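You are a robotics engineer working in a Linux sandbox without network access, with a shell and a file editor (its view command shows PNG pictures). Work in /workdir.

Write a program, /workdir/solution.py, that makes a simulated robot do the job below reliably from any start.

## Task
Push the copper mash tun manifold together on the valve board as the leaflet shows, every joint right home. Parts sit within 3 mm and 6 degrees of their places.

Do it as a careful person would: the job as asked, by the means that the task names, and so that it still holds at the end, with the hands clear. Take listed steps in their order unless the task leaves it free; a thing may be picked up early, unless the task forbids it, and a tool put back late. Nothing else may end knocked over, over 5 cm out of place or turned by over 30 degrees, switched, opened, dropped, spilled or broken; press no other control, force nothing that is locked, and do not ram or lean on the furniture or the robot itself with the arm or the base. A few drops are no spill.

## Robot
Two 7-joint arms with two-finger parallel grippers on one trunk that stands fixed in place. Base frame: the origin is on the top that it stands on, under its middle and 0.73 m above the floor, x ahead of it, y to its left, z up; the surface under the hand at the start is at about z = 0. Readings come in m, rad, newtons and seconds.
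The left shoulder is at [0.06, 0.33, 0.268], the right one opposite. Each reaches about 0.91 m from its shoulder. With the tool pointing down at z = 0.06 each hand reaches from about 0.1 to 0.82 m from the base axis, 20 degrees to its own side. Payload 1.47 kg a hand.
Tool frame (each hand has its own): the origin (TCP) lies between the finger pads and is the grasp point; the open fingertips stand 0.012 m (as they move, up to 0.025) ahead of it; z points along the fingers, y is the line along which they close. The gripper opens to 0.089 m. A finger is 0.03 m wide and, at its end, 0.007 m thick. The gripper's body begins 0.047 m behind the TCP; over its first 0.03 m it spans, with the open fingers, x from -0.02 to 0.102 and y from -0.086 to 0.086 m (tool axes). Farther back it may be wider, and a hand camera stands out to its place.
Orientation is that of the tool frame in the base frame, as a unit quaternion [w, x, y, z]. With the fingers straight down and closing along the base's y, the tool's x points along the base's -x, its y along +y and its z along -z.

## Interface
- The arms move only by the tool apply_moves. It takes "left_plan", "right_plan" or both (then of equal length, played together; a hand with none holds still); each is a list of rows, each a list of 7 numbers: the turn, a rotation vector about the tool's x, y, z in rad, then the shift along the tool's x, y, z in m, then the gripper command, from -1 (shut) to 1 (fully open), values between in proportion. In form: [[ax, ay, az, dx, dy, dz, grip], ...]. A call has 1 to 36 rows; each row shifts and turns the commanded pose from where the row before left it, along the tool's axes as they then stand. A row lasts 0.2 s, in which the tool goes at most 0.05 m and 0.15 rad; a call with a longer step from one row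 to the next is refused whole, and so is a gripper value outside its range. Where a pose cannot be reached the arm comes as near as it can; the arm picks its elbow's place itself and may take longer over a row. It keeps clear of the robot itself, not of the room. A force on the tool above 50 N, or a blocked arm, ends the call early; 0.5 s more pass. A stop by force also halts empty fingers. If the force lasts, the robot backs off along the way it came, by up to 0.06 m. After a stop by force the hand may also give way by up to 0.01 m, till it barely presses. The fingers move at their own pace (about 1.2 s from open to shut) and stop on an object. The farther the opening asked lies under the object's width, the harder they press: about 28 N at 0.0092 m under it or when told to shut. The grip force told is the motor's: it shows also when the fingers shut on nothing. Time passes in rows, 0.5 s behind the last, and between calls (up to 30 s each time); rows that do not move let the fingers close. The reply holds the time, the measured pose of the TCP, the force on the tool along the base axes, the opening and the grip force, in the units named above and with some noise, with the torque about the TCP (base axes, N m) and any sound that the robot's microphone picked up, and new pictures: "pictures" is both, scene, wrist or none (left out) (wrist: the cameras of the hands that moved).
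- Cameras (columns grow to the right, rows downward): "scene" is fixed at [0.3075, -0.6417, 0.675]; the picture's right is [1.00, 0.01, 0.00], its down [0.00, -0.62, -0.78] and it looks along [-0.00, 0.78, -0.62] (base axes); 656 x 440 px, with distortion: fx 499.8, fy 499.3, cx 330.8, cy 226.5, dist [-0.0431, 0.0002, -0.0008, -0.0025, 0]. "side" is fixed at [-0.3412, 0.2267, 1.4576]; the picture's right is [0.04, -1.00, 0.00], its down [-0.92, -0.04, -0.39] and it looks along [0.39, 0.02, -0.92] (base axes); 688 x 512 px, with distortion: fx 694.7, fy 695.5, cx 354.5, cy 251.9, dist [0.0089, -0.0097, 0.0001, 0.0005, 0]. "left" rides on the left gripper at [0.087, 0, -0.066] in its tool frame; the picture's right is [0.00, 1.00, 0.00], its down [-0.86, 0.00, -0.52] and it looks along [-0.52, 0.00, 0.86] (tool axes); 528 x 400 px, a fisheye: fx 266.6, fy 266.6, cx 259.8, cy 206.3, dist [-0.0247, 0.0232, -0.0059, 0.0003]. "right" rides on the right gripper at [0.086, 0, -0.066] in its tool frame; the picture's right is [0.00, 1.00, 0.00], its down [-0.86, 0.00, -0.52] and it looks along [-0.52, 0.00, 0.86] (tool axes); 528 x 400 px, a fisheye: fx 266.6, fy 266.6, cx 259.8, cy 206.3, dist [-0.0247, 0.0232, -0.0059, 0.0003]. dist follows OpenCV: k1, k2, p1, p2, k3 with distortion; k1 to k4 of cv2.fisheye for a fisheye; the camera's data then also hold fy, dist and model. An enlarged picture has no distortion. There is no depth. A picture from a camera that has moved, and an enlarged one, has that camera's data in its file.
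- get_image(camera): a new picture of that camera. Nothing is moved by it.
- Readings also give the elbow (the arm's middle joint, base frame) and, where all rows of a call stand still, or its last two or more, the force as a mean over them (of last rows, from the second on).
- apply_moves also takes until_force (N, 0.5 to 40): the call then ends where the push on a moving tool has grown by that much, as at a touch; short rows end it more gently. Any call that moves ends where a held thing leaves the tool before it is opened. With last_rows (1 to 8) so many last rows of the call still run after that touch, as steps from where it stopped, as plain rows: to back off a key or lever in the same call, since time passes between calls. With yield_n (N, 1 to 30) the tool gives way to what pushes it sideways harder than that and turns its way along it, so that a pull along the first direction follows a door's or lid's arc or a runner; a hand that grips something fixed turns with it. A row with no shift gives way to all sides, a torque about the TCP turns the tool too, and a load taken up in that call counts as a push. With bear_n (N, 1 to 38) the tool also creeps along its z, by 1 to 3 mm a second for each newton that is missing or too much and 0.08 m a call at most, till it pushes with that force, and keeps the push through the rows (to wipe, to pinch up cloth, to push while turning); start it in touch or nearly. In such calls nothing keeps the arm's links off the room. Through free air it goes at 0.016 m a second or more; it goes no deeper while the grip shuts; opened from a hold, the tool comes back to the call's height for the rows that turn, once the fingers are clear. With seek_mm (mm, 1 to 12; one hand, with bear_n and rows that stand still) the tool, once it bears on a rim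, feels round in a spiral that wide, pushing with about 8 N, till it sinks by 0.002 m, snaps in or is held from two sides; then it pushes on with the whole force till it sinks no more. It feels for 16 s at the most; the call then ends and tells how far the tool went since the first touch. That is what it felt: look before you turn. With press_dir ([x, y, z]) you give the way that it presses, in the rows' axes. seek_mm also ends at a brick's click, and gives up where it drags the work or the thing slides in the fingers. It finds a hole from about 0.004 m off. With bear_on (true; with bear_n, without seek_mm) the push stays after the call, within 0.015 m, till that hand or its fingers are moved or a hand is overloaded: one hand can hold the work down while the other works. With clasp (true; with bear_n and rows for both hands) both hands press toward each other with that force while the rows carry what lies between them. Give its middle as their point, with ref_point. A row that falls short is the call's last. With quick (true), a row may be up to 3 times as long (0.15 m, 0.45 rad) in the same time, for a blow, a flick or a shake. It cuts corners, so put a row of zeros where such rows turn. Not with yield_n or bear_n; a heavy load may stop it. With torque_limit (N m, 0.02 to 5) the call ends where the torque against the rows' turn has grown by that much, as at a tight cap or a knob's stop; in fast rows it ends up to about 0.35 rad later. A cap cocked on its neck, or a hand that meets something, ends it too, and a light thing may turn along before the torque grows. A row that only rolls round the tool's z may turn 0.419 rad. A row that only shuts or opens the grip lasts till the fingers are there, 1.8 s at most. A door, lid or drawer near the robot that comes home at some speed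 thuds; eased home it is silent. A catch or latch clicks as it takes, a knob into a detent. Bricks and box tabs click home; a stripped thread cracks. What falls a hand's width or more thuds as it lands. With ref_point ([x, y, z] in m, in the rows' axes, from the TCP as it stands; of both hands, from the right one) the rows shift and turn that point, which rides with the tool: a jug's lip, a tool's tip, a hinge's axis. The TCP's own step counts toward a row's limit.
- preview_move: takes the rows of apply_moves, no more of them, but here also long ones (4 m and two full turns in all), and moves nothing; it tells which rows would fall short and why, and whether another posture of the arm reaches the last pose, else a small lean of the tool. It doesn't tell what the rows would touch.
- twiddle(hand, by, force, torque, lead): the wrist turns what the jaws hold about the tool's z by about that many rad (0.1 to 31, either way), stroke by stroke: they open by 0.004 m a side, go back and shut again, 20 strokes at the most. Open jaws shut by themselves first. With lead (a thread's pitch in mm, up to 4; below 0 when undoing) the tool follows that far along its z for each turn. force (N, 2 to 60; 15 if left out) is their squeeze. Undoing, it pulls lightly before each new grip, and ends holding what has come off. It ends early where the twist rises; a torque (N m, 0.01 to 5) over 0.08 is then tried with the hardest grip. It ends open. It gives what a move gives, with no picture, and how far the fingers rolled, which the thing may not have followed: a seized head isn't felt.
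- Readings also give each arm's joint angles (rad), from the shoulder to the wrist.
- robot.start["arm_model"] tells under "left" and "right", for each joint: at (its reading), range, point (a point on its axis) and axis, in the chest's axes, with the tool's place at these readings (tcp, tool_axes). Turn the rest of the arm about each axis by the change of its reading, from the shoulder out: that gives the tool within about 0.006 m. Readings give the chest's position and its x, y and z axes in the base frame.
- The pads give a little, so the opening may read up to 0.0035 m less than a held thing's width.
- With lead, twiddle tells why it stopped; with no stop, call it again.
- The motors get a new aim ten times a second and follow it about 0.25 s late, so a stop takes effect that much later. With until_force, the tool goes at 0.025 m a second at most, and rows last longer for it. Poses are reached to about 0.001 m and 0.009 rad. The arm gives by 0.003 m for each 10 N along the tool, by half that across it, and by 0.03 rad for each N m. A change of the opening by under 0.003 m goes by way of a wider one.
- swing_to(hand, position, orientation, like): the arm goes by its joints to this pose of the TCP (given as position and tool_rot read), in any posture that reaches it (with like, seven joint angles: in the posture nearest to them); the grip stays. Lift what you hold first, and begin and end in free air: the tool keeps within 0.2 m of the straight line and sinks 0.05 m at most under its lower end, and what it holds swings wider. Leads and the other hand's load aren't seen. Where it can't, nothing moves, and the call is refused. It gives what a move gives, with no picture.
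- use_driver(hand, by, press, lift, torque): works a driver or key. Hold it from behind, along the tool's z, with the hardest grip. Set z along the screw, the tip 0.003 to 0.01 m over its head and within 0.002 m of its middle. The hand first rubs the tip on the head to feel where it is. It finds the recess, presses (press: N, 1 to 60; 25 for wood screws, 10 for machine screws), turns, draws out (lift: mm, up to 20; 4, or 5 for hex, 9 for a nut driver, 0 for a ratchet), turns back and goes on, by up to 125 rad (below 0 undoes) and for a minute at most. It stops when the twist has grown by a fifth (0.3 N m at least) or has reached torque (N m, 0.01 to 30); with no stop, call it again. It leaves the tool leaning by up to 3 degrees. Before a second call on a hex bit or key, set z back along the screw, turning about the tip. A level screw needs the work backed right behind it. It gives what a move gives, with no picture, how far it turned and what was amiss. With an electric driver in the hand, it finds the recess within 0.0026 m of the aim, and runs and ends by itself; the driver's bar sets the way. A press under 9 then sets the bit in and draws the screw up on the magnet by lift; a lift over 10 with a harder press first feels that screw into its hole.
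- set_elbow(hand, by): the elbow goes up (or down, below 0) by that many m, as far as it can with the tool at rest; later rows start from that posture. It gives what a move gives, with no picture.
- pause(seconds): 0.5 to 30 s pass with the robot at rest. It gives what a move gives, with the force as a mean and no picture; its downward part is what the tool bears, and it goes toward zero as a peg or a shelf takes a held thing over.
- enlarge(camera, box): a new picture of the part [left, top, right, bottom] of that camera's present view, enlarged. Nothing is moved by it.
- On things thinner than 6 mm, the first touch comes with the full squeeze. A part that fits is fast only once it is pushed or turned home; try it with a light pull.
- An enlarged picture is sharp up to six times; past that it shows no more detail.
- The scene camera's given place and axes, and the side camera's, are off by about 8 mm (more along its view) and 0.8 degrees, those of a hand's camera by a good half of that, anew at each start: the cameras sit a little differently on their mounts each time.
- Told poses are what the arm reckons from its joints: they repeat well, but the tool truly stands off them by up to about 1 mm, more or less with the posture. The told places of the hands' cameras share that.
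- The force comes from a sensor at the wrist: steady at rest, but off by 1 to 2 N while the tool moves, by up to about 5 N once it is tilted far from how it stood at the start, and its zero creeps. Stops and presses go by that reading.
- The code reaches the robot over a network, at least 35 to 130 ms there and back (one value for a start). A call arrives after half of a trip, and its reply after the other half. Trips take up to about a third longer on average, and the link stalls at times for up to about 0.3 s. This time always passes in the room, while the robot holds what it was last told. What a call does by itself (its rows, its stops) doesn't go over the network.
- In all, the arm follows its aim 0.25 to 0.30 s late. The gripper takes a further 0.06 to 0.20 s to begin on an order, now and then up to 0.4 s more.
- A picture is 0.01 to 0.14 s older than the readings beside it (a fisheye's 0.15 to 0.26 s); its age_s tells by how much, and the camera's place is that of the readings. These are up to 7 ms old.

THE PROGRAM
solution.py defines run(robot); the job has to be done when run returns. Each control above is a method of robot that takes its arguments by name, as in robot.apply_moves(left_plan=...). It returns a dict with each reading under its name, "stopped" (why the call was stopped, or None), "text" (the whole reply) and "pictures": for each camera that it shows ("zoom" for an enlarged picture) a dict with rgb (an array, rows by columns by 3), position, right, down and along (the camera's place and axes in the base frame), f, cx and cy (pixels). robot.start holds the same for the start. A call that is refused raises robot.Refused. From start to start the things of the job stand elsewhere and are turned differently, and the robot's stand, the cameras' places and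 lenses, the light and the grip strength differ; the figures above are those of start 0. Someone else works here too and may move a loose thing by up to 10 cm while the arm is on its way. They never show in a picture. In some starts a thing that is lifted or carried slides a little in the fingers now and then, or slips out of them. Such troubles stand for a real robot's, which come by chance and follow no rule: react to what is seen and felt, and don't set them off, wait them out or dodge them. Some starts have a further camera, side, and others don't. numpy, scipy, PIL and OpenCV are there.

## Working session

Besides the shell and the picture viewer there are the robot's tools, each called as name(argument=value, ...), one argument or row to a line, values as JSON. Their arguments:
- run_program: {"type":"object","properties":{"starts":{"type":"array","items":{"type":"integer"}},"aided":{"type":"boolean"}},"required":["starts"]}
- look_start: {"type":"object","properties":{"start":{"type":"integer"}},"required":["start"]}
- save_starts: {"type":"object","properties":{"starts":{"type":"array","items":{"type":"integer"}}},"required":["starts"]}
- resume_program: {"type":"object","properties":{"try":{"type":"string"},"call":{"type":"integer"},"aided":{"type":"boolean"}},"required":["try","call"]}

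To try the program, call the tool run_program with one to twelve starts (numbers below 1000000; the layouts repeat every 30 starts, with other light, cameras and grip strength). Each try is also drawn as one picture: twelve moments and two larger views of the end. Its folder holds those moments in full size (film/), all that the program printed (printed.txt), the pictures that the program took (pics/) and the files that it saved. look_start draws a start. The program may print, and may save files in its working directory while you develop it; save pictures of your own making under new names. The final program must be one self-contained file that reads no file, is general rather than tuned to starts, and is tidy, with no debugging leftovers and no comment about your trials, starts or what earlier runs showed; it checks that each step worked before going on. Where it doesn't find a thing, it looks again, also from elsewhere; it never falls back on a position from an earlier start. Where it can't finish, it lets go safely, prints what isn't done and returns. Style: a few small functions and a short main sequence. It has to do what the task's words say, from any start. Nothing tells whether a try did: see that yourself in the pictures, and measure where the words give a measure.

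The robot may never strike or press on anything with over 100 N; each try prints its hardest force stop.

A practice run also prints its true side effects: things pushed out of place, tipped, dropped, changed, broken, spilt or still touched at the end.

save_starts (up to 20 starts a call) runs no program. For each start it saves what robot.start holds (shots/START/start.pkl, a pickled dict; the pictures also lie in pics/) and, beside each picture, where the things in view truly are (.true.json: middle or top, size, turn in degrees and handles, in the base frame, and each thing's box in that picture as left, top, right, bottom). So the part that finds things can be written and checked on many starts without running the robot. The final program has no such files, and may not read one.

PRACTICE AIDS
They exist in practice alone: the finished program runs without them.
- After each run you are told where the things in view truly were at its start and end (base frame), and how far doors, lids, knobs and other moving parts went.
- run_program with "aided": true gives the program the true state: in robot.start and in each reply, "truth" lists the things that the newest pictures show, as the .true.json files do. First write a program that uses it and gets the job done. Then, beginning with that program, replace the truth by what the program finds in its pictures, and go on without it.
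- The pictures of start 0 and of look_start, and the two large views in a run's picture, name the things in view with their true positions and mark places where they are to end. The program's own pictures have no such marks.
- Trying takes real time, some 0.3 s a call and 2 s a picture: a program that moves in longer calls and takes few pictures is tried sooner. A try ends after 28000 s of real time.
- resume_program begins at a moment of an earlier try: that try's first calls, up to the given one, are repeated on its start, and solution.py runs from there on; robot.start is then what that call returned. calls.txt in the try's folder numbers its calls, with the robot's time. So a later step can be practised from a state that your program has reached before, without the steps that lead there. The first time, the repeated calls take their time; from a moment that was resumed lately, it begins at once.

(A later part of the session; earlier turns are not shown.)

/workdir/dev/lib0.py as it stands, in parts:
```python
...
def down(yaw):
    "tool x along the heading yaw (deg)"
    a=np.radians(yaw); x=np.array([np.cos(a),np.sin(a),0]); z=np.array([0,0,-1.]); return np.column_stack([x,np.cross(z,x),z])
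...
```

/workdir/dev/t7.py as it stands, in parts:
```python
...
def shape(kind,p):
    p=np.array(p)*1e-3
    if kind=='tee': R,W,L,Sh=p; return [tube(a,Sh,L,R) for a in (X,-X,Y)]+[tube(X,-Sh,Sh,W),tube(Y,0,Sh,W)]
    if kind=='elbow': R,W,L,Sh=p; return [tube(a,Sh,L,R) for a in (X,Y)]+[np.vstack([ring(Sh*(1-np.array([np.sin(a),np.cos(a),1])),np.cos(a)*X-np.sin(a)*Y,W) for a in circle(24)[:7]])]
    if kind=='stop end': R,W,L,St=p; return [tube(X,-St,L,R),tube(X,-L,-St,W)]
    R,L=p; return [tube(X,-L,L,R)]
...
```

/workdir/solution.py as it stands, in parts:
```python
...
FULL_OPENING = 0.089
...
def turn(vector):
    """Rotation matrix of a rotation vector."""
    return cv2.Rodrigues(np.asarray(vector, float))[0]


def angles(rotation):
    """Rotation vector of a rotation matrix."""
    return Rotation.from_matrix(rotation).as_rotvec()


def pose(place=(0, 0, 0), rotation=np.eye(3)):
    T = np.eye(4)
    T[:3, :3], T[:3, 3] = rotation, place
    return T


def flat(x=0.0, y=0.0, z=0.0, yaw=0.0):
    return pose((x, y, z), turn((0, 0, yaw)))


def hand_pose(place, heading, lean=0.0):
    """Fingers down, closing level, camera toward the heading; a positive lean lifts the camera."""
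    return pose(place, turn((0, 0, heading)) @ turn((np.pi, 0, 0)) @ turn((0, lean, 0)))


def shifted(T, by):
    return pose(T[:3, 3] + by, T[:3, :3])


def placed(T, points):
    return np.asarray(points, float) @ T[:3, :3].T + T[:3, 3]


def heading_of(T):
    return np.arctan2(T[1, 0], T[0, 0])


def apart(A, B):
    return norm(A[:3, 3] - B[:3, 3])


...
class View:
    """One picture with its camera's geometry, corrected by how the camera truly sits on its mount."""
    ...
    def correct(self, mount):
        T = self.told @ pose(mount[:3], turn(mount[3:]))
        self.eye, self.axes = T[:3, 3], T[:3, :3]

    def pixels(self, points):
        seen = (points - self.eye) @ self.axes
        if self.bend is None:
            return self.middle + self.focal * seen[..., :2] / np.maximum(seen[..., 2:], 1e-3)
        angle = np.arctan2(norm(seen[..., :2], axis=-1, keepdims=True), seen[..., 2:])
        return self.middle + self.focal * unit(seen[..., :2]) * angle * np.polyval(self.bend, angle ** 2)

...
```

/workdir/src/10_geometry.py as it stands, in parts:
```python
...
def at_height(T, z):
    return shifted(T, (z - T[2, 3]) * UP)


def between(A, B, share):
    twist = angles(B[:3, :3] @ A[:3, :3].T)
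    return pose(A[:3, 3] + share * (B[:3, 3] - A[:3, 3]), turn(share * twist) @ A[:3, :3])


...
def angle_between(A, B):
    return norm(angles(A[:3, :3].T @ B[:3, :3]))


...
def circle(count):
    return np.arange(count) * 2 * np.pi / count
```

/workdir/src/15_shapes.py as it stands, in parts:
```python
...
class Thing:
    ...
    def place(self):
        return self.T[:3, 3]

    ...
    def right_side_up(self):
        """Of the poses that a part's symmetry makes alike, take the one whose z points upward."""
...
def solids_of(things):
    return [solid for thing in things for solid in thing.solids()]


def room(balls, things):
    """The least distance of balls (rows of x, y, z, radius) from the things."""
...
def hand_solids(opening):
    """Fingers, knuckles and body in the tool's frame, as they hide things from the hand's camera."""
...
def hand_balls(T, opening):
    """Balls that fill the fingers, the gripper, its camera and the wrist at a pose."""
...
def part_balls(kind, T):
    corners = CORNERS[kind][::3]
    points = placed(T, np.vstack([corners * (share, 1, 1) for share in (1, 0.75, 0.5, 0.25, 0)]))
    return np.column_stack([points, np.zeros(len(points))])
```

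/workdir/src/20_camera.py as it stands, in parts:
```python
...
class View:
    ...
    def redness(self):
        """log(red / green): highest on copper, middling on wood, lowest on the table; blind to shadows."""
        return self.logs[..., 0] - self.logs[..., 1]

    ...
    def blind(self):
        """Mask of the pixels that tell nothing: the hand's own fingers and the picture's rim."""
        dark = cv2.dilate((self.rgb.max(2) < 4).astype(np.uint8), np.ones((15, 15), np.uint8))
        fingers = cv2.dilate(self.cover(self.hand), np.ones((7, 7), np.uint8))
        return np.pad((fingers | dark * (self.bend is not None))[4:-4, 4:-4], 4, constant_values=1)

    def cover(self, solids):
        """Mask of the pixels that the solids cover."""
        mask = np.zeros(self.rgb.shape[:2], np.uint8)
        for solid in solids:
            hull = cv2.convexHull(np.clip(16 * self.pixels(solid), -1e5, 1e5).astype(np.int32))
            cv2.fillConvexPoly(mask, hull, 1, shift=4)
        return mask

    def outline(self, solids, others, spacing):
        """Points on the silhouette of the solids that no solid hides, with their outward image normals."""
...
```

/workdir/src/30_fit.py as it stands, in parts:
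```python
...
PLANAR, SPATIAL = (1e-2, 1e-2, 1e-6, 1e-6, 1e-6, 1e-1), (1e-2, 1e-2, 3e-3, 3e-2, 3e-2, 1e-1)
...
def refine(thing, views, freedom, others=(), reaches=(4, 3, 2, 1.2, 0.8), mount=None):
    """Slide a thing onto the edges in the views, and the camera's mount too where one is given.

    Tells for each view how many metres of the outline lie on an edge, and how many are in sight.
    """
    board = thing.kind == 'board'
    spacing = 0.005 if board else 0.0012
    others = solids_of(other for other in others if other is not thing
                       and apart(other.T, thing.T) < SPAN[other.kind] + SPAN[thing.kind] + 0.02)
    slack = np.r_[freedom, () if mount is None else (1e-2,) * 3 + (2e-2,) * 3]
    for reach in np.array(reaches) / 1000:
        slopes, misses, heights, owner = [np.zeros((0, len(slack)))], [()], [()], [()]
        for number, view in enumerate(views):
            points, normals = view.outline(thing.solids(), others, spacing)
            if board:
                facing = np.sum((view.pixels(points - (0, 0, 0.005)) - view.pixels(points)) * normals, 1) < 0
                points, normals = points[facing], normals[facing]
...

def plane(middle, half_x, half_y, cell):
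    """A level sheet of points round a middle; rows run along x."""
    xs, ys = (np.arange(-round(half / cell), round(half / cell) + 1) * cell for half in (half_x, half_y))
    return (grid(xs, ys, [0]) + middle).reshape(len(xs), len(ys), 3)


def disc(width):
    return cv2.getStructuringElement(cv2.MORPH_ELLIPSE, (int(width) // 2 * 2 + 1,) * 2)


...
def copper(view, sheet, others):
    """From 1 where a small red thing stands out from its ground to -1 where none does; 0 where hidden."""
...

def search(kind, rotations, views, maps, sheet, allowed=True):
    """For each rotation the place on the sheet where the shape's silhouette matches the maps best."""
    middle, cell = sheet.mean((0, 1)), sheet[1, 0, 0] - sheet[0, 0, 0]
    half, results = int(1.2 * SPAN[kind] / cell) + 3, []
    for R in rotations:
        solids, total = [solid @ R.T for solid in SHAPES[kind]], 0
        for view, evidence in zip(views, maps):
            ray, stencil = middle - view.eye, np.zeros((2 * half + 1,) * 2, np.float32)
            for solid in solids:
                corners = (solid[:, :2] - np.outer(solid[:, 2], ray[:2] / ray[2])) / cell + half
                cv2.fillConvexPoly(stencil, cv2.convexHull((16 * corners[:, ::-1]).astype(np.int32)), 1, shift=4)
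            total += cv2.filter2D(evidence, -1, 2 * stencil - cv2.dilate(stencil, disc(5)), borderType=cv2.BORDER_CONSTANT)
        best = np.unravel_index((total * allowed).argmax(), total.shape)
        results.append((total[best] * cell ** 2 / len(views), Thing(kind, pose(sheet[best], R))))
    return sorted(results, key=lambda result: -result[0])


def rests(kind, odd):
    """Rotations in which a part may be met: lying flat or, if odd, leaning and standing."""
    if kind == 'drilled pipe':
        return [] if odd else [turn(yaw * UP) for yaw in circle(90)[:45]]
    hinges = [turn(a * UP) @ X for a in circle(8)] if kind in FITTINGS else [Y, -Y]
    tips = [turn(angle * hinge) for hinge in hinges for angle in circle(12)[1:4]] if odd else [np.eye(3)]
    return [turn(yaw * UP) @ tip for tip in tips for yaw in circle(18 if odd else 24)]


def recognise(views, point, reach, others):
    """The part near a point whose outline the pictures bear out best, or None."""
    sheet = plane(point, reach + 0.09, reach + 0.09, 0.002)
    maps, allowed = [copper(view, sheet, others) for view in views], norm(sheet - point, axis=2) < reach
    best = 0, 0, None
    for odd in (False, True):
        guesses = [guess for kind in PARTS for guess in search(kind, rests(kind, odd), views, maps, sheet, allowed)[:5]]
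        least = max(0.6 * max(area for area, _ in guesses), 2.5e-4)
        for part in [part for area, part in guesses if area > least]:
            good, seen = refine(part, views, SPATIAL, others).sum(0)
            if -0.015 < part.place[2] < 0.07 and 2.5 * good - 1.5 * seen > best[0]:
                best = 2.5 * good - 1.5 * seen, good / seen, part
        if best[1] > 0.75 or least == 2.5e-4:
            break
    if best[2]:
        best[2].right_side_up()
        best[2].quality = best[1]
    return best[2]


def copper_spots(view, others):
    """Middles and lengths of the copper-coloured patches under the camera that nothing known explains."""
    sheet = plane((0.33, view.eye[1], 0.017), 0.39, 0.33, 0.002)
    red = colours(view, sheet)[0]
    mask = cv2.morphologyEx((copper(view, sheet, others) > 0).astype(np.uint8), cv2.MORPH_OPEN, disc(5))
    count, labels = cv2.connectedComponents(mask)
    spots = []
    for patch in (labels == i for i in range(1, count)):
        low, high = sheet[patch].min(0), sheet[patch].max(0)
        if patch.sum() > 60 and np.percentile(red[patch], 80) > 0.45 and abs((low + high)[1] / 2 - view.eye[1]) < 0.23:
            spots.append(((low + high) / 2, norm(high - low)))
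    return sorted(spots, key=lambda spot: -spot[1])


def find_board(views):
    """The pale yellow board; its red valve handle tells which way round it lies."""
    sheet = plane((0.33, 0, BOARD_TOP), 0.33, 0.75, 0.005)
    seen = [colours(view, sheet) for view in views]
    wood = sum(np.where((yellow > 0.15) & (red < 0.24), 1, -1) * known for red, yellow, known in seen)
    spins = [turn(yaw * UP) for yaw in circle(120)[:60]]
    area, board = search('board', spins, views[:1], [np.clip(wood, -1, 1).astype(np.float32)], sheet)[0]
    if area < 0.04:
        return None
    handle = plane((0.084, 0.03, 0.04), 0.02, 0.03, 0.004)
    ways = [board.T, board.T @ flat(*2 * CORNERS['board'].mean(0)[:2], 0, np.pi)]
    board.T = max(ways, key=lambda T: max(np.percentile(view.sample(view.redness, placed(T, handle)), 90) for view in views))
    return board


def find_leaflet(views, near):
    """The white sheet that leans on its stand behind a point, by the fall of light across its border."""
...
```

View /tmp/m.png

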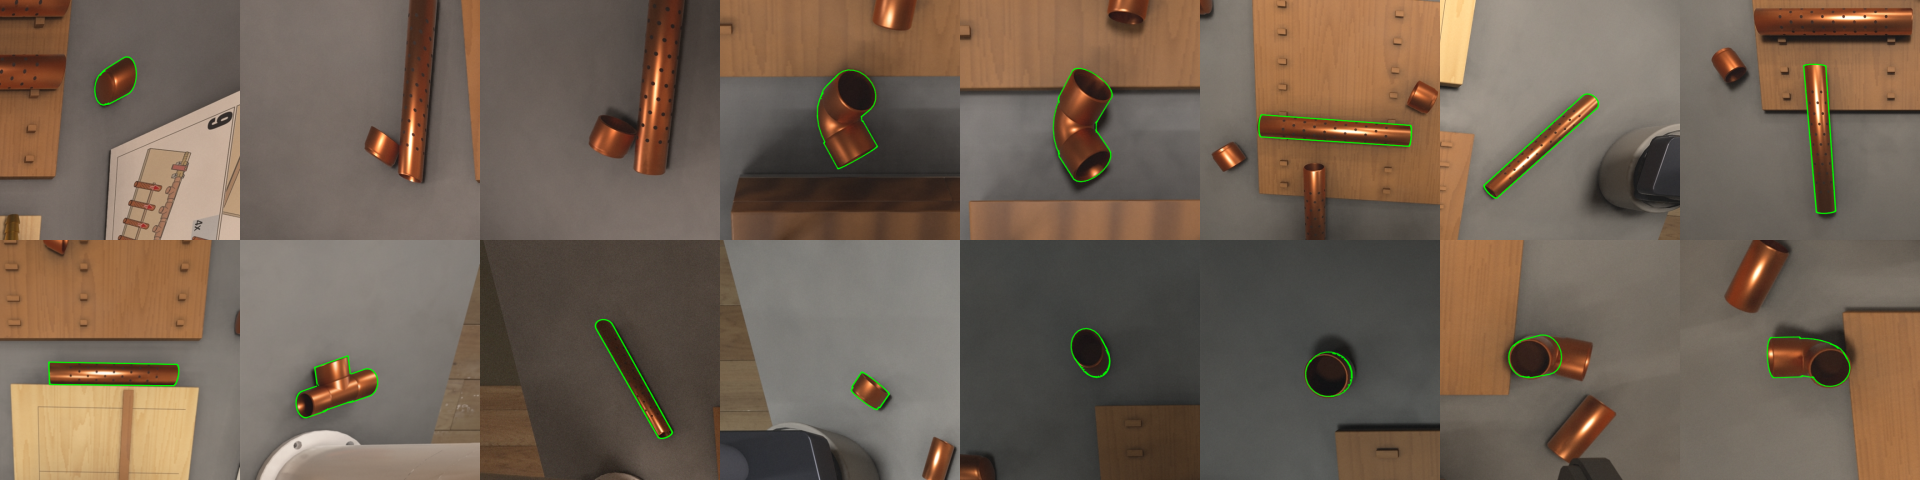

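```bash
cd /workdir && python3 - <<'E'
s=open('src/30_fit.py').read()
a=s.index('def search('); b=s.index('def rests(')
s=s[:a]+'''def search(kind, rotations, views, maps, sheet, allowed=True):
    """For each rotation the shape at its best place on the maps and the share of it that matches; best first."""
    middle, cell = sheet.mean((0, 1)), sheet[1, 0, 0] - sheet[0, 0, 0]
    half, results = int(1.2 * SPAN[kind] / cell) + 3, []
    for R in rotations:
        solids, match, area = [solid @ R.T for solid in SHAPES[kind]], 0, 0
        for view, evidence in zip(views, maps):
            ray, stencil = middle - view.eye, np.zeros((2 * half + 1,) * 2, np.float32)
            for solid in solids:
                corners = (solid[:, :2] - np.outer(solid[:, 2], ray[:2] / ray[2])) / cell + half
                cv2.fillConvexPoly(stencil, cv2.convexHull((16 * corners[:, ::-1]).astype(np.int32)), 1, shift=4)
            match += cv2.filter2D(evidence, -1, 2 * stencil - cv2.dilate(stencil, disc(5)), borderType=cv2.BORDER_CONSTANT)
            area += stencil.sum()
        best = np.unravel_index((match * allowed).argmax(), match.shape)
        results.append((match[best], match[best] / area, Thing(kind, pose(sheet[best], R))))
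    return [result[1:] for result in sorted(results, key=lambda result: -result[0])]


'''+s[b:]
a=s.index('def recognise('); b=s.index('def copper_spots(')
s=s[:a]+'''def recognise(views, point, reach, others):
    """The part near a point whose outline the pictures bear out best, or None."""
    sheet = plane(point, reach + 0.09, reach + 0.09, 0.002)
    maps, allowed = [copper(view, sheet, others) for view in views], norm(sheet - point, axis=2) < reach
    if np.sum(allowed & (sum(maps) > 0)) < 10:
        return None
    best, merit, share = None, 0.01, 0
    for odd, kind in product((False, True), PARTS):
        if odd and share > 0.8:
            break
        for match, part in search(kind, rests(kind, odd), views, maps, sheet, allowed)[:6]:
            good, seen = refine(part, views, SPATIAL, others).sum(0) if match > 0.45 else (0, 0)
            if -0.015 < part.place[2] < 0.07 and 2.3 * good - 1.3 * seen > merit:
                best, merit, share = part, 2.3 * good - 1.3 * seen, good / seen
    if best:
        best.right_side_up()
        best.quality = share
    return best


'''+s[b:]
s=s.replace("area, board = search(","match, board = search(").replace("if area < 0.04:","if match < 0.45:")
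s=s.replace('''def plane(middle''','''def confirmed(thing, view, others, freedom=PLANAR, reaches=(4, 3, 2, 1.2, 0.8)):
    """Move a thing onto its outline in a view, unless the view does not bear it out."""
    trial = Thing(thing.kind, thing.T)
    good, seen = refine(trial, [view], freedom, [other for other in others if other is not thing], reaches)[0]
    if good > max(0.55 * seen, 0.025):
        thing.T = trial.T
    return thing.T is trial.T


def plane(middle''')
s=s.replace('''others = solids_of(other for other in others if other is not thing
                       and apart(other.T, thing.T) < SPAN[other.kind] + SPAN[thing.kind] + 0.02)''',
'''others = solids_of(other for other in others if apart(other.T, thing.T) < SPAN[other.kind] + SPAN[thing.kind] + 0.02)''')
open('src/30_fit.py','w').write(s)
E
cat > src/40_arm.py <<'E'

# ---------------------------------------------------------------- arms

class Trouble(Exception):
    """A step did not work; the caller looks again and tries another way."""


class Arm:
    """One arm: its kinematics, its last readings, its motions and its hand camera."""

    def __init__(self, robot, name):
        model, chest = robot.start['arm_model'][name], np.array(robot.start['chest position'])
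        self.robot, self.name, self.mount, self.grip = robot, name, np.zeros(6), 1.0
        self.rest, self.limits = np.array(model['at']), np.array(model['range'])
        self.pivots, self.spindles = np.array(model['point']) + chest, np.array(model['axis'])
        self.tool = pose(np.array(model['tcp']) + chest, np.array(model['tool_axes']).T)
        self.base, self.side = self.pivots[0] * (1, 1, 0), np.sign(self.pivots[0, 1])
        self.read(robot.start)
        self.aim, self.cargo, self.still = self.now, None, True
        self.fisheye = View(robot.start['pictures'][name], self.mount)
        self.lens = inv(self.now) @ self.fisheye.told

    def read(self, reply):
        w, x, y, z = reply[self.name + '_tool_rot']
        self.now = pose(reply[self.name + '_position'], Rotation.from_quat([x, y, z, w]).as_matrix())
        self.joints = np.array(reply[self.name + '_joint angles'])
        self.force, self.gap = np.array(reply[self.name + '_ft_force']), reply[self.name + '_finger_gap']
        return reply

    def distance(self, point):
        return norm((point - self.base)[:2])

    def forward(self, joints):
        R, t = np.eye(3), np.zeros(3)
        pivots, spindles = np.empty((7, 3)), np.empty((7, 3))
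        for i in range(7):
            pivots[i], spindles[i] = R @ self.pivots[i] + t, R @ self.spindles[i]
            R = R @ turn(self.spindles[i] * (joints[i] - self.rest[i]))
            t = pivots[i] - R @ self.pivots[i]
        return pose(t, R) @ self.tool, pivots, spindles

    def solve(self, T, joints):
        """Joint angles for a pose, near the given ones and with the same swivel; None if out of reach."""
        joints = np.array(joints, float)
        for _ in range(20):
            now, pivots, spindles = self.forward(joints)
            miss = np.r_[T[:3, 3] - now[:3, 3], 0.3 * cv2.Rodrigues(T[:3, :3] @ now[:3, :3].T)[0].ravel()]
            if np.abs(miss).max() < 5e-4:
                joints[6] = (joints[6] + np.pi) % (2 * np.pi) - np.pi
                spare = np.minimum(joints - self.limits[:, 0], self.limits[:, 1] - joints)
                return joints if spare.min() > 0.06 and spare[6] > 0.2 and joints[3] > 0.75 else None
            J = np.vstack([np.cross(spindles, now[:3, 3] - pivots).T, 0.3 * spindles.T])
            J[:, 2] = 0
            step = J.T @ np.linalg.solve(J @ J.T + 1e-4 * np.eye(6), miss)
            joints += step / max(1, np.abs(step).max() / 0.5)
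        return None

    def posture(self, *poses):
        """An elbow-up posture for the first pose from which the others are reached too, or None."""
        wrist = placed(poses[0], -0.25 * UP) - self.pivots[0]
        if not 0.1 < norm(wrist) < 0.8:
            return None
        azimuth, sense = np.arctan2(wrist[1], wrist[0]), np.sign(self.spindles[0, 2])
        roll = (sense * (azimuth - heading_of(poses[0])) + np.pi) % (2 * np.pi) - np.pi
        path = [np.array([sense * azimuth, 0.3, 0, 2.1, 0, 0.7, roll])]
        for T in poses:
            path.append(self.solve(T, path[-1]))
            if path[-1] is None or (len(path) > 2 and np.abs(path[-1] - path[-2]).max() > 1.2):
                return None
        return path[1]

    def route(self, *poses):
        """Closely spaced poses that lead through the given ones as the joints allow, or None."""
        path, joints = [self.aim], self.joints
        for T in poses:
            goal, start = self.posture(T), path[-1]
            if goal is None:
                return None
            count = int(np.abs(goal - joints).max() / 0.13) + 1
            for share in np.arange(1, count) / count:
                height = start[2, 3] + share * (T[2, 3] - start[2, 3])
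                path.append(at_height(self.forward(joints + share * (goal - joints))[0], height))
            path.append(T)
            joints = goal
        return path[1:]

    def rows(self, poses, step):
        rows, last = [], self.aim
        for T in poses:
            twist, shift = angles(last[:3, :3].T @ T[:3, :3]), last[:3, :3].T @ (T[:3, 3] - last[:3, 3])
            count = int(max(1, np.ceil(norm(shift) / step), np.ceil(norm(twist) / min(0.148, 40 * step))))
            rows += [[*(twist / count), *(turn(twist * i / count).T @ shift / count), self.grip] for i in range(count)]
            last = T
        return np.array(rows).tolist()

    def move(self, *poses, step=0.048, **options):
        """Straight moves through the poses. Tells whether they were ended early."""
        rows, self.still = self.rows(poses, step), False
        for i in range(0, len(rows), 36):
            if self.read(self.robot.apply_moves(**{self.name + '_plan': rows[i:i + 36]}, **options))['stopped']:
                self.aim = self.now
                return True
        self.aim = between(poses[-1], self.now, 0.3)
        return False

    def creep(self, *poses, step=0.002, **options):
        """A slow move, reckoned from the measured pose so that what the arm lags is made good."""
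        self.aim = self.now
        return self.move(*poses, step=step, **options)

    def swing(self, T):
        """Go by the joints; this also clears whatever the commanded pose has run ahead."""
        x, y, z, w = Rotation.from_matrix(T[:3, :3]).as_quat()
        joints = self.posture(T)
        try:
            self.read(self.robot.swing_to(hand=self.name, position=T[:3, 3].tolist(), orientation=[w, x, y, z],
                                          like=(self.joints if joints is None else joints).tolist()))
        except self.robot.Refused:
            return False
        self.aim, self.still = self.now, False
        return self.is_at(T)

    def is_at(self, T):
        return apart(self.now, T) < 0.005 and angle_between(self.now, T) < 0.04

    def jaws(self, width):
        self.grip = float(np.clip(2 * width / FULL_OPENING - 1, -1, 1))
        self.read(self.robot.apply_moves(**{self.name + '_plan': [[0.0] * 6 + [self.grip]]}))

    def settle(self):
        """Pictures are older than the readings, so the arm has to have stood still for a moment."""
        if not self.still:
            self.read(self.robot.pause(seconds=0.5))
        self.still = True

    def view(self, picture):
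        return View(picture, self.mount, [placed(self.now, solid) for solid in hand_solids(self.gap)])

    def look(self):
        self.settle()
        return self.view(self.robot.get_image(camera=self.name)['pictures'][self.name])

    def zoom(self, point, size):
        """An enlargement of the hand camera's view, about so many metres wide around a point."""
        self.settle()
        whole = self.fisheye
        whole.told = self.now @ self.lens
        whole.correct(self.mount)
        half = np.clip(0.5 * size * whole.focal / norm(point - whole.eye), 44, 190)
        middle = np.clip(whole.pixels(point), half, np.array(whole.rgb.shape[1::-1]) - half)
        box = np.r_[middle - half, middle + half].astype(int).tolist()
        return self.view(self.robot.enlarge(camera=self.name, box=box)['pictures']['zoom'])

E
cat > src/50_bench.py <<'E'

# ---------------------------------------------------------------- the bench

Step = namedtuple('Step', 'kind seat host')
STEPS = [Step(kind, flat(-PITCH * i / 2, 0, AXIS), i - 1) for i, kind in enumerate(['tee', 'short pipe'] * 3 + ['elbow'])]
STEPS += [Step('drilled pipe', flat(-PITCH * i, 0.0895, AXIS, -np.pi / 2), 2 * i) for i in range(4)]
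STEPS += [Step('stop end', flat(-PITCH * i, 0.159, AXIS, -np.pi / 2), 7 + i) for i in range(4)]


class Bench:
    """What is known of the room, and the moves through free air that keep clear of it."""

    def __init__(self, robot):
        self.arms = [Arm(robot, 'left'), Arm(robot, 'right')]
        self.board, self.leaflet, self.loose, self.fitted, self.misses = None, None, [], {}, []

    def on_board(self, kind, z=0.0):
        return Thing(kind, self.board.T @ flat(z=z))

    def in_sight(self, *without):
        """The known things that can hide a part or pass for one."""
        things = [self.leaflet, self.on_board('valve'), self.on_board('stub', AXIS), *self.loose, *self.fitted.values()]
        return [thing for thing in things if thing not in without]

    def furniture(self):
        """The tall things. Nothing is known of the room behind the farthest thing that was seen."""
        things = [Thing('trunk', pose()), *(Thing('arm base', pose(arm.base)) for arm in self.arms)]
        if self.leaflet:
            back = max([self.leaflet.place[0] + 0.2] + [part.place[0] + 0.09 for part in self.loose])
            things += [self.leaflet, Thing('wall', flat(back))]
        return things

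    def obstacles(self, *without):
        return self.furniture() + self.in_sight(self.leaflet, *without) + [self.on_board('slab'), self.on_board('strip')]

    def clearance(self, arm, T, things):
        balls = hand_balls(T, arm.gap)
        if arm.cargo:
            balls = np.vstack([balls, part_balls(arm.cargo.kind, T @ arm.cargo.T)])
        return room(balls, things)

    def centre(self):
        return placed(self.board.T, CORNERS['board'].mean(0))

    def travel(self, arm, goal):
        """Bring a hand to a pose in free air, after the other one has made room."""
        other = self.arms[arm is self.arms[0]]
        berth = hand_pose((0.33, other.side * max(0.42, other.side * self.centre()[1] + 0.33 if self.board else 0), 0.38), 0)
        if apart(other.now, berth) > 0.01:
            self.fly(other, berth)
        self.fly(arm, goal)

    def fly(self, arm, goal):
        if arm.aim[2, 3] < min(HOVER, goal[2, 3]) - 0.01:
            self.check_hold(arm, arm.move(at_height(arm.aim, min(HOVER, goal[2, 3]))))
        things, ends = self.furniture(), sorted([arm.aim, goal], key=lambda T: -T[0, 3])
        margin = min(0.02, *(self.clearance(arm, T, things) - 0.003 for T in ends))
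        detours = [[hand_pose((0.34, T[1, 3], z), heading_of(S))] for z, T, S in product((HOVER + 0.02, 0.34), ends, ends)]
        for detour in [[]] + detours + [[at_height(T, 0.34) for T in (arm.aim, goal)]]:
            path = arm.route(*detour, goal)
            if path and all(self.clearance(arm, T, things) > margin for T in path):
                self.check_hold(arm, arm.move(*path))
                if arm.is_at(goal) or arm.swing(goal):
                    return
                arm.swing(arm.now)
                break
        raise Trouble(f'the {arm.name} hand cannot get there')

    def check_hold(self, arm, stopped):
        if stopped:
            raise Trouble('a move was cut short')

    def station(self, eye, heading, arm=None):
        """Put a hand's camera at a place, looking down. Gives the arm, or None if it cannot be done."""
        arm = arm or min(self.arms, key=lambda arm: arm.distance(eye))
        for swerve, lean in product((0, 0.5, -0.5), (0.27, 0.55, 0)):
            T = hand_pose((0, 0, 0), heading + swerve, lean)
            T = shifted(T, eye - (T @ arm.lens)[:3, 3])
            if arm.posture(T) is not None and self.clearance(arm, T, self.furniture()) > 0.025:
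                try:
                    self.travel(arm, T)
                    return arm
                except Trouble:
                    continue
        return None

    def find_board(self):
        for x, y in ((0.32, 0.16), (0.28, 0.3), (0.38, 0.1)):
            views = [arm.look() for arm in self.arms if self.station((x, arm.side * y, 0.45), -arm.side * np.pi / 2, arm)]
            self.board = find_board(views) if views else None
            if self.board:
                refine(self.board, views, PLANAR, reaches=(12, 10, 8))
                self.leaflet = find_leaflet(views, self.centre())
                return
        raise Trouble('the valve board is not in sight')

    def calibrate(self, arm):
        """Learn how a hand's camera sits on its mount, from the board's edges as seen from six places."""
        middle = self.centre() * (1, 0, 0) + Y * arm.side * np.clip(arm.side * self.centre()[1], -0.05, 0.35)
        views = []
        for (dy, z), swerve in zip(((0.17, 0.42), (0.1, 0.25), (0, 0.35), (0, 0.24), (-0.08, 0.27), (-0.14, 0.4)), (-2, -1.3, -0.5, 0.4, 1.2, 1.9)):
            heading = np.arctan2(middle[1] + dy * arm.side - arm.base[1], 0.27) - swerve * arm.side
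            if self.station(middle + (0.04 * np.cos(heading), dy * arm.side, z), heading, arm):
                views.append(arm.look())
        refine(self.board, views, PLANAR, self.in_sight(), (12, 10, 8, 6, 4, 3, 2, 2, 1.5, 1.5), arm.mount)

    def scan(self, x, y):
        """Bring the list of loose parts up to date for a band across the table."""
        arm = min(self.arms, key=lambda arm: abs(y - arm.base[1]))
        if not self.station(np.array([x, y, 0.4]), np.copysign(np.pi / 2, y - arm.base[1]), arm):
            return
        view = arm.look()
        self.loose = [part for part in self.loose if not vanished(part, view)]
        for middle, length in copper_spots(view, self.in_sight()):
            close = arm.zoom(middle, length + 0.07)
            while len(self.loose) < 20 and (part := recognise([close], middle, 0.01 + length / 2, self.in_sight())):
                self.loose.append(part)

    def survey(self, x=0.33, shift=0.0):
        for offset in (0.1, 0.3, 0.5, -0.1, -0.3, -0.5):
            self.scan(x, self.centre()[1] + offset + shift)

    def hover_over(self, point):
        """Bring an open hand to where its camera has a close look at a point; gives the arm and a second such pose."""
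        options = []
        for arm, heading, lean in product(self.arms, circle(12), (0, 0.3, 0.6)):
            T = hand_pose(point, heading, lean)
            T = T @ flat(z=(HOVER + 0.01 - point[2]) / T[2, 2])
            change = angle_between(arm.now, T) * (apart(arm.now, T) < 0.1)
            options.append((lean + 0.1 * change + 2 * abs(arm.distance(T[:3, 3]) - 0.33), arm, T))
        for _, arm, T in sorted(options, key=lambda option: option[0]):
            for second in (T @ flat(y=0.06), T @ flat(y=-0.06)):
                if all(self.clearance(arm, S, self.furniture()) > 0.015 for S in (T, second)) and arm.posture(T, second) is not None:
                    self.travel(arm, T)
                    return arm, second
        raise Trouble('no camera gets near enough')

    def examine(self, part):
        """Recognise a loose part afresh from two close views; where it has gone, look round for it."""
        arm, second = self.hover_over(part.place)
        size = 2 * SPAN[part.kind] + 0.05
        views = [arm.zoom(part.place, size)]
        arm.move(second)
        views.append(arm.zoom(part.place, size))
        self.loose.remove(part)
        found = recognise(views, part.place * (1, 1, 0) + UP * np.clip(part.place[2], 0.014, 0.04), 0.035, self.in_sight())
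        if found:
            self.loose.append(found)
        if not found or found.kind != part.kind:
            self.scan(0.33, part.place[1])
            raise Trouble(f'the {part.kind} is no longer where it was')
        return found

E
python3 - <<'E'
s=open('/workdir/src/30_fit.py').read()
s=s.replace('''def find_board(views):''','''def vanished(part, view):
    """Whether the camera has a clear sight of a part's place and there is no copper in it."""
    mask = view.cover(part.solids()) > 0
    if abs(part.place[1] - view.eye[1]) > 0.17 or not mask.any() or view.blind[mask].any():
        return False
    return np.percentile(view.redness[mask], 70) - np.percentile(view.redness[view.blind == 0], 15) < 0.45


def find_board(views):''')
open('/workdir/src/30_fit.py','w').write(s)
E
cat > dev/dbg.py <<'E'

# ================= dev wrapper
import pickle,time,os,traceback,builtins
np.set_printoptions(precision=4,suppress=True,linewidth=200)
D=dict(t=0,truth=[],n=0,calls=0,t0=time.time())
def log(*a):
    with open('log.txt','a') as f: builtins.print(f"[{D['calls']} {D['t']:.0f}s]",*a,file=f)
print=log
def mm(v): return np.round(np.asarray(v)*1e3,1)
class Spy:
    def __init__(s,r): s._r=r; s.start=r.start; s.Refused=r.Refused; s.note(r.start)
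    def note(s,r):
        D['t']=r.get('time',D['t']); t=r.get('truth')
        if t: D['truth']=t.get('things',t) if isinstance(t,dict) else t
    def __getattr__(s,n):
        f=getattr(s._r,n)
        def g(**k):
            D['calls']+=1
            try: r=f(**k)
            except s.Refused as e: log('  REFUSED',n,str(e)[:200]); raise
            s.note(r)
            if r.get('stopped'): log('  stop:',n,r['stopped'][:90])
            if n=='swing_to': log('  swing',k['hand'],np.round(k['position'],3))
            return r
        return g
def true_T(t):
    kind=t['name'].replace('copper ',''); yaw=t['yaw']+{'tee':180,'elbow':180,'short pipe':0,'valve board':180}.get(kind,90)
    T=flat(*t['centre'],np.radians(yaw))
    if kind=='valve board': return at_height(T,BOARD_TOP)@flat(0.0546,-0.0796)
    return T@flat(-0.00875*(kind=='elbow'),-0.00875*(kind in FITTINGS))
def versus(p):
    c=placed(p.T,(0.00875*(p.kind=='elbow'),0.00875*(p.kind in FITTINGS),0))
    if not D['truth']: return ''
    t=min(D['truth'],key=lambda t:norm(np.array(t['centre'])-c))
    return f"| {t['name']} err {mm(c-t['centre'])} dyaw {(np.degrees(heading_of(p.T)-heading_of(true_T(t)))+180)%360-180:.1f} ttilt {t['tilt']}"
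def show(p): return f"{p.kind} {p.place.round(4)} yaw {np.degrees(heading_of(p.T)):.0f} tilt {np.degrees(p.tilt):.1f} q {getattr(p,'quality',0):.2f} {versus(p)}" if p else None
def draw(v,things,tag):
    im=v.rgb[...,::-1].copy()
    for t in things:
        p,n=v.outline(t.solids(),[],0.005 if t.kind=='board' else 0.001)
        for x,y in v.pixels(p): cv2.circle(im,(int(x*16),int(y*16)),10,(0,255,0),-1,cv2.LINE_AA,4)
    os.makedirs('dbg',exist_ok=True); cv2.imwrite(f"dbg/{D['calls']:04d}_{tag}.jpg",im)
def wrap(owner,name,after):
    f=owner[name] if isinstance(owner,dict) else getattr(owner,name)
    def g(*a,**k):
        t=time.process_time(); r=f(*a,**k); after(r,time.process_time()-t,*a,**k); return r
    owner.__setitem__(name,g) if isinstance(owner,dict) else setattr(owner,name,g)
def _rec(r,dt,views,point,reach,others):
    if r or dt>0.1: log(f'  recognise{len(views)} {dt:.1f}s',show(r) or point.round(3))
    if len(views)>1 or (not r and dt>0.1): draw(views[0],[r] if r else [],'rec')
    if len(views)>1 and (not r or r.quality<0.75): pickle.dump(([{k:x for k,x in v.__dict__.items() if k not in('logs','redness','brightness','blind')} for v in views],point,reach,[(o.kind,o.T) for o in others]),open(f"dbg/{D['calls']:04d}_rec.pkl",'wb'))
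wrap(globals(),'recognise',_rec)
def _cal(r,dt,b,arm):
    t=[t for t in D['truth'] if t['name']=='valve board']
    log('calibrated',arm.name,mm(arm.mount),'board',b.board.place,np.degrees(heading_of(b.board.T)).round(2),'err',t and mm(b.board.place-true_T(t[0])[:3,3]),'leaflet',b.leaflet.place)
wrap(Bench,'calibrate',_cal)
def _fly(r,dt,b,arm,goal):
    q=arm.posture(goal)
    if q is not None and np.abs(q-arm.joints).max()>0.25: log('  posture differs',arm.name,q.round(2),arm.joints.round(2))
wrap(Bench,'fly',_fly)
_run=run
def run(robot):
    try: _run(Spy(robot))
    except Exception: log(traceback.format_exc())
    log('END real',round(time.time()-D['t0']),'cpu',round(time.process_time()))
E
cat > dev/m1.py <<'E'
def run(robot):
    b=Bench(robot)
    for arm in b.arms: arm.move(at_height(arm.aim,max(0.34,arm.aim[2,3])))
    b.find_board()
    for arm in sorted(b.arms,key=lambda a:-a.distance(b.centre())): b.calibrate(arm)
    b.survey(); print('found',len(b.loose))
    for p in sorted(b.loose,key=lambda p:p.place[1]):
        try:
            if p in b.loose: b.examine(p)
        except Trouble as e: print('TROUBLE',e)
E
cat > dev/mk.sh <<'E'
cd /workdir; cat src/[0-9]*.py $* dev/dbg.py > solution.py; python3 -m py_compile solution.py
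E
sh dev/mk.sh dev/m1.py
```

```text
(no output)
```

run_program(
  starts=[0,8,9,16],
  aided=true,
)

```text
start 0: the program ran to its end; ended at 266 s after 183 calls; force stops 0; side effects: none; picture: runs/018_start0/film.png
truly, at the start (base frame, m): valve board middle [0.346, 0.245, 0.028], turned -90.0 degrees; drilled pipe middle [0.402, 0.748, 0.011], turned 76.0 degrees; stop end middle [0.515, 0.548, 0.014], turned -62.0 degrees; drilled pipe middle [0.388, 0.605, 0.02], turned -90.0 degrees; stop end middle [0.133, 0.502, 0.014], turned -32.0 degrees; drilled pipe middle [0.388, 0.553, 0.02], turned -90.0 degrees; stop end middle [0.25, 0.733, 0.014], turned 50.0 degrees; drilled pipe middle [0.173, 0.55, 0.011], turned 167.0 degrees; stop end middle [0.204, 0.661, 0.014], turned 33.0 degrees; copper tee middle [0.347, 0.012, 0.023], turned -173.0 degrees; short pipe middle [0.374, -0.128, 0.02], turned 80.0 degrees; copper tee middle [0.144, -0.183, 0.014], turned 18.0 degrees; short pipe middle [0.124, 0.176, 0.011], turned 151.0 degrees; copper tee middle [0.143, 0.03, 0.014], turned -76.0 degrees; short pipe middle [0.51, -0.086, 0.011], turned -7.0 degrees; copper elbow middle [0.346, -0.208, 0.017], turned -125.0 degrees
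truly, at the end (base frame, m): valve board middle [0.346, 0.245, 0.028], turned -90.0 degrees; drilled pipe middle [0.402, 0.748, 0.011], turned 76.0 degrees; stop end middle [0.515, 0.548, 0.014], turned -62.0 degrees; drilled pipe middle [0.388, 0.605, 0.02], turned -90.0 degrees; stop end middle [0.133, 0.502, 0.014], turned -32.0 degrees; drilled pipe middle [0.388, 0.553, 0.02], turned -90.0 degrees; stop end middle [0.25, 0.733, 0.014], turned 50.0 degrees; drilled pipe middle [0.173, 0.55, 0.011], turned 167.0 degrees; stop end middle [0.204, 0.661, 0.014], turned 33.0 degrees; copper tee middle [0.347, 0.012, 0.023], turned -173.0 degrees; short pipe middle [0.374, -0.128, 0.02], turned 80.0 degrees; copper tee middle [0.144, -0.183, 0.014], turned 18.0 degrees; short pipe middle [0.124, 0.176, 0.011], turned 151.0 degrees; copper tee middle [0.143, 0.03, 0.014], turned -76.0 degrees; short pipe middle [0.51, -0.086, 0.011], turned -7.0 degrees; copper elbow middle [0.346, -0.208, 0.017], turned -125.0 degrees

start 8: the program ran to its end; ended at 253 s after 178 calls; force stops 0; side effects: none; picture: runs/018_start8/film.png
truly, at the start (base frame, m): valve board middle [0.355, -0.27, 0.028], turned 89.0 degrees; drilled pipe middle [0.408, 0.219, 0.017], turned 0.0 degrees; stop end middle [0.499, 0.142, 0.014], turned 33.0 degrees; drilled pipe middle [0.388, 0.105, 0.02], turned -90.0 degrees; stop end middle [0.173, 0.231, 0.014], turned -9.0 degrees; drilled pipe middle [0.14, -0.014, 0.011], turned 139.0 degrees; stop end middle [0.304, 0.065, 0.023], turned -113.0 degrees; drilled pipe middle [0.368, -0.062, 0.011], turned -91.0 degrees; stop end middle [0.521, -0.008, 0.014], turned -87.0 degrees; copper tee middle [0.137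, -0.237, 0.014], turned -128.0 degrees; short pipe middle [0.391, -0.555, 0.02], turned 161.0 degrees; copper tee middle [0.515, -0.674, 0.014], turned 92.0 degrees; short pipe middle [0.518, -0.549, 0.011], turned -163.0 degrees; copper tee middle [0.063, -0.436, 0.014], turned 21.0 degrees; short pipe middle [0.349, -0.643, 0.02], turned 73.0 degrees; copper elbow middle [0.117, -0.601, 0.014], turned 50.0 degrees
truly, at the end (base frame, m): valve board middle [0.355, -0.27, 0.028], turned 89.0 degrees; drilled pipe middle [0.408, 0.219, 0.017], turned 0.0 degrees; stop end middle [0.499, 0.142, 0.014], turned 33.0 degrees; drilled pipe middle [0.388, 0.105, 0.02], turned -90.0 degrees; stop end middle [0.173, 0.231, 0.014], turned -9.0 degrees; drilled pipe middle [0.14, -0.014, 0.011], turned 139.0 degrees; stop end middle [0.304, 0.065, 0.023], turned -113.0 degrees; drilled pipe middle [0.368, -0.062, 0.011], turned -91.0 degrees; stop end middle [0.521, -0.008, 0.014], turned -87.0 degrees; copper tee middle [0.137, -0.237, 0.014], turned -128.0 degrees; short pipe middle [0.391, -0.555, 0.02], turned 161.0 degrees; copper tee middle [0.515, -0.674, 0.014], turned 92.0 degrees; short pipe middle [0.518, -0.549, 0.011], turned -163.0 degrees; copper tee middle [0.063, -0.436, 0.014], turned 21.0 degrees; short pipe middle [0.349, -0.643, 0.02], turned 73.0 degrees; copper elbow middle [0.117, -0.601, 0.014], turned 50.0 degrees

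start 9: the program ran to its end; ended at 247 s after 170 calls; force stops 0; side effects: none; picture: runs/018_start9/film.png
truly, at the start (base frame, m): valve board middle [0.337, 0.054, 0.028], turned -90.0 degrees; drilled pipe middle [0.425, 0.552, 0.011], turned 63.0 degrees; stop end middle [0.308, 0.337, 0.023], turned -94.0 degrees; drilled pipe middle [0.388, 0.405, 0.02], turned -90.0 degrees; stop end middle [0.059, 0.254, 0.014], turned 166.0 degrees; drilled pipe middle [0.114, 0.514, 0.011], turned 26.0 degrees; stop end middle [0.357, 0.461, 0.023], turned 70.0 degrees; drilled pipe middle [0.457, 0.355, 0.02], turned 97.0 degrees; stop end middle [0.067, 0.086, 0.014], turned -46.0 degrees; copper tee middle [0.351, -0.367, 0.023], turned -142.0 degrees; short pipe middle [0.129, 0.017, 0.011], turned 64.0 degrees; copper tee middle [0.241, -0.397, 0.014], turned 0.0 degrees; short pipe middle [0.453, -0.182, 0.02], turned 90.0 degrees; copper tee middle [0.514, -0.277, 0.014], turned 76.0 degrees; short pipe middle [0.079, -0.121, 0.011], turned 27.0 degrees; copper elbow middle [0.316, -0.193, 0.023], turned -41.0 degrees
truly, at the end (base frame, m): valve board middle [0.337, 0.054, 0.028], turned -90.0 degrees; drilled pipe middle [0.425, 0.552, 0.011], turned 63.0 degrees; stop end middle [0.308, 0.337, 0.023], turned -94.0 degrees; drilled pipe middle [0.388, 0.405, 0.02], turned -90.0 degrees; stop end middle [0.059, 0.254, 0.014], turned 166.0 degrees; drilled pipe middle [0.114, 0.514, 0.011], turned 26.0 degrees; stop end middle [0.357, 0.461, 0.023], turned 70.0 degrees; drilled pipe middle [0.457, 0.355, 0.02], turned 97.0 degrees; stop end middle [0.067, 0.086, 0.014], turned -46.0 degrees; copper tee middle [0.351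, -0.367, 0.023], turned -142.0 degrees; short pipe middle [0.129, 0.017, 0.011], turned 64.0 degrees; copper tee middle [0.241, -0.397, 0.014], turned 0.0 degrees; short pipe middle [0.453, -0.182, 0.02], turned 90.0 degrees; copper tee middle [0.514, -0.277, 0.014], turned 76.0 degrees; short pipe middle [0.079, -0.121, 0.011], turned 27.0 degrees; copper elbow middle [0.316, -0.193, 0.023], turned -41.0 degrees

start 16: the program ran to its end; ended at 314 s after 198 calls; force stops 0; side effects: none; picture: runs/018_start16/film.png
truly, at the start (base frame, m): valve board middle [0.346, 0.156, 0.028], turned -94.0 degrees; drilled pipe middle [0.397, 0.659, 0.011], turned -86.0 degrees; stop end middle [0.223, 0.62, 0.011], turned -167.0 degrees; drilled pipe middle [0.388, 0.505, 0.02], turned -90.0 degrees; stop end middle [0.194, 0.432, 0.014], turned 127.0 degrees; drilled pipe middle [0.388, 0.453, 0.02], turned -90.0 degrees; stop end middle [0.518, 0.586, 0.014], turned -104.0 degrees; drilled pipe middle [0.388, 0.401, 0.02], turned -90.0 degrees; stop end middle [0.112, 0.532, 0.014], turned 86.0 degrees; copper tee middle [0.11, -0.222, 0.014], turned 130.0 degrees; short pipe middle [0.158, 0.141, 0.011], turned 77.0 degrees; copper tee middle [0.514, -0.094, 0.014], turned 19.0 degrees; short pipe middle [0.342, -0.216, 0.02], turned 22.0 degrees; copper tee middle [0.133, -0.104, 0.014], turned 147.0 degrees; short pipe middle [0.523, -0.31, 0.011], turned -124.0 degrees; copper elbow middle [0.492, -0.254, 0.018], turned 174.0 degrees
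truly, at the end (base frame, m): valve board middle [0.346, 0.156, 0.028], turned -94.0 degrees; drilled pipe middle [0.397, 0.659, 0.011], turned -86.0 degrees; stop end middle [0.223, 0.62, 0.011], turned -167.0 degrees; drilled pipe middle [0.388, 0.505, 0.02], turned -90.0 degrees; stop end middle [0.194, 0.432, 0.014], turned 127.0 degrees; drilled pipe middle [0.388, 0.453, 0.02], turned -90.0 degrees; stop end middle [0.518, 0.586, 0.014], turned -104.0 degrees; drilled pipe middle [0.388, 0.401, 0.02], turned -90.0 degrees; stop end middle [0.112, 0.532, 0.014], turned 86.0 degrees; copper tee middle [0.11, -0.222, 0.014], turned 130.0 degrees; short pipe middle [0.158, 0.141, 0.011], turned 77.0 degrees; copper tee middle [0.514, -0.094, 0.014], turned 19.0 degrees; short pipe middle [0.342, -0.216, 0.02], turned 22.0 degrees; copper tee middle [0.133, -0.104, 0.014], turned 147.0 degrees; short pipe middle [0.523, -0.31, 0.011], turned -124.0 degrees; copper elbow middle [0.492, -0.254, 0.018], turned 174.0 degrees
```

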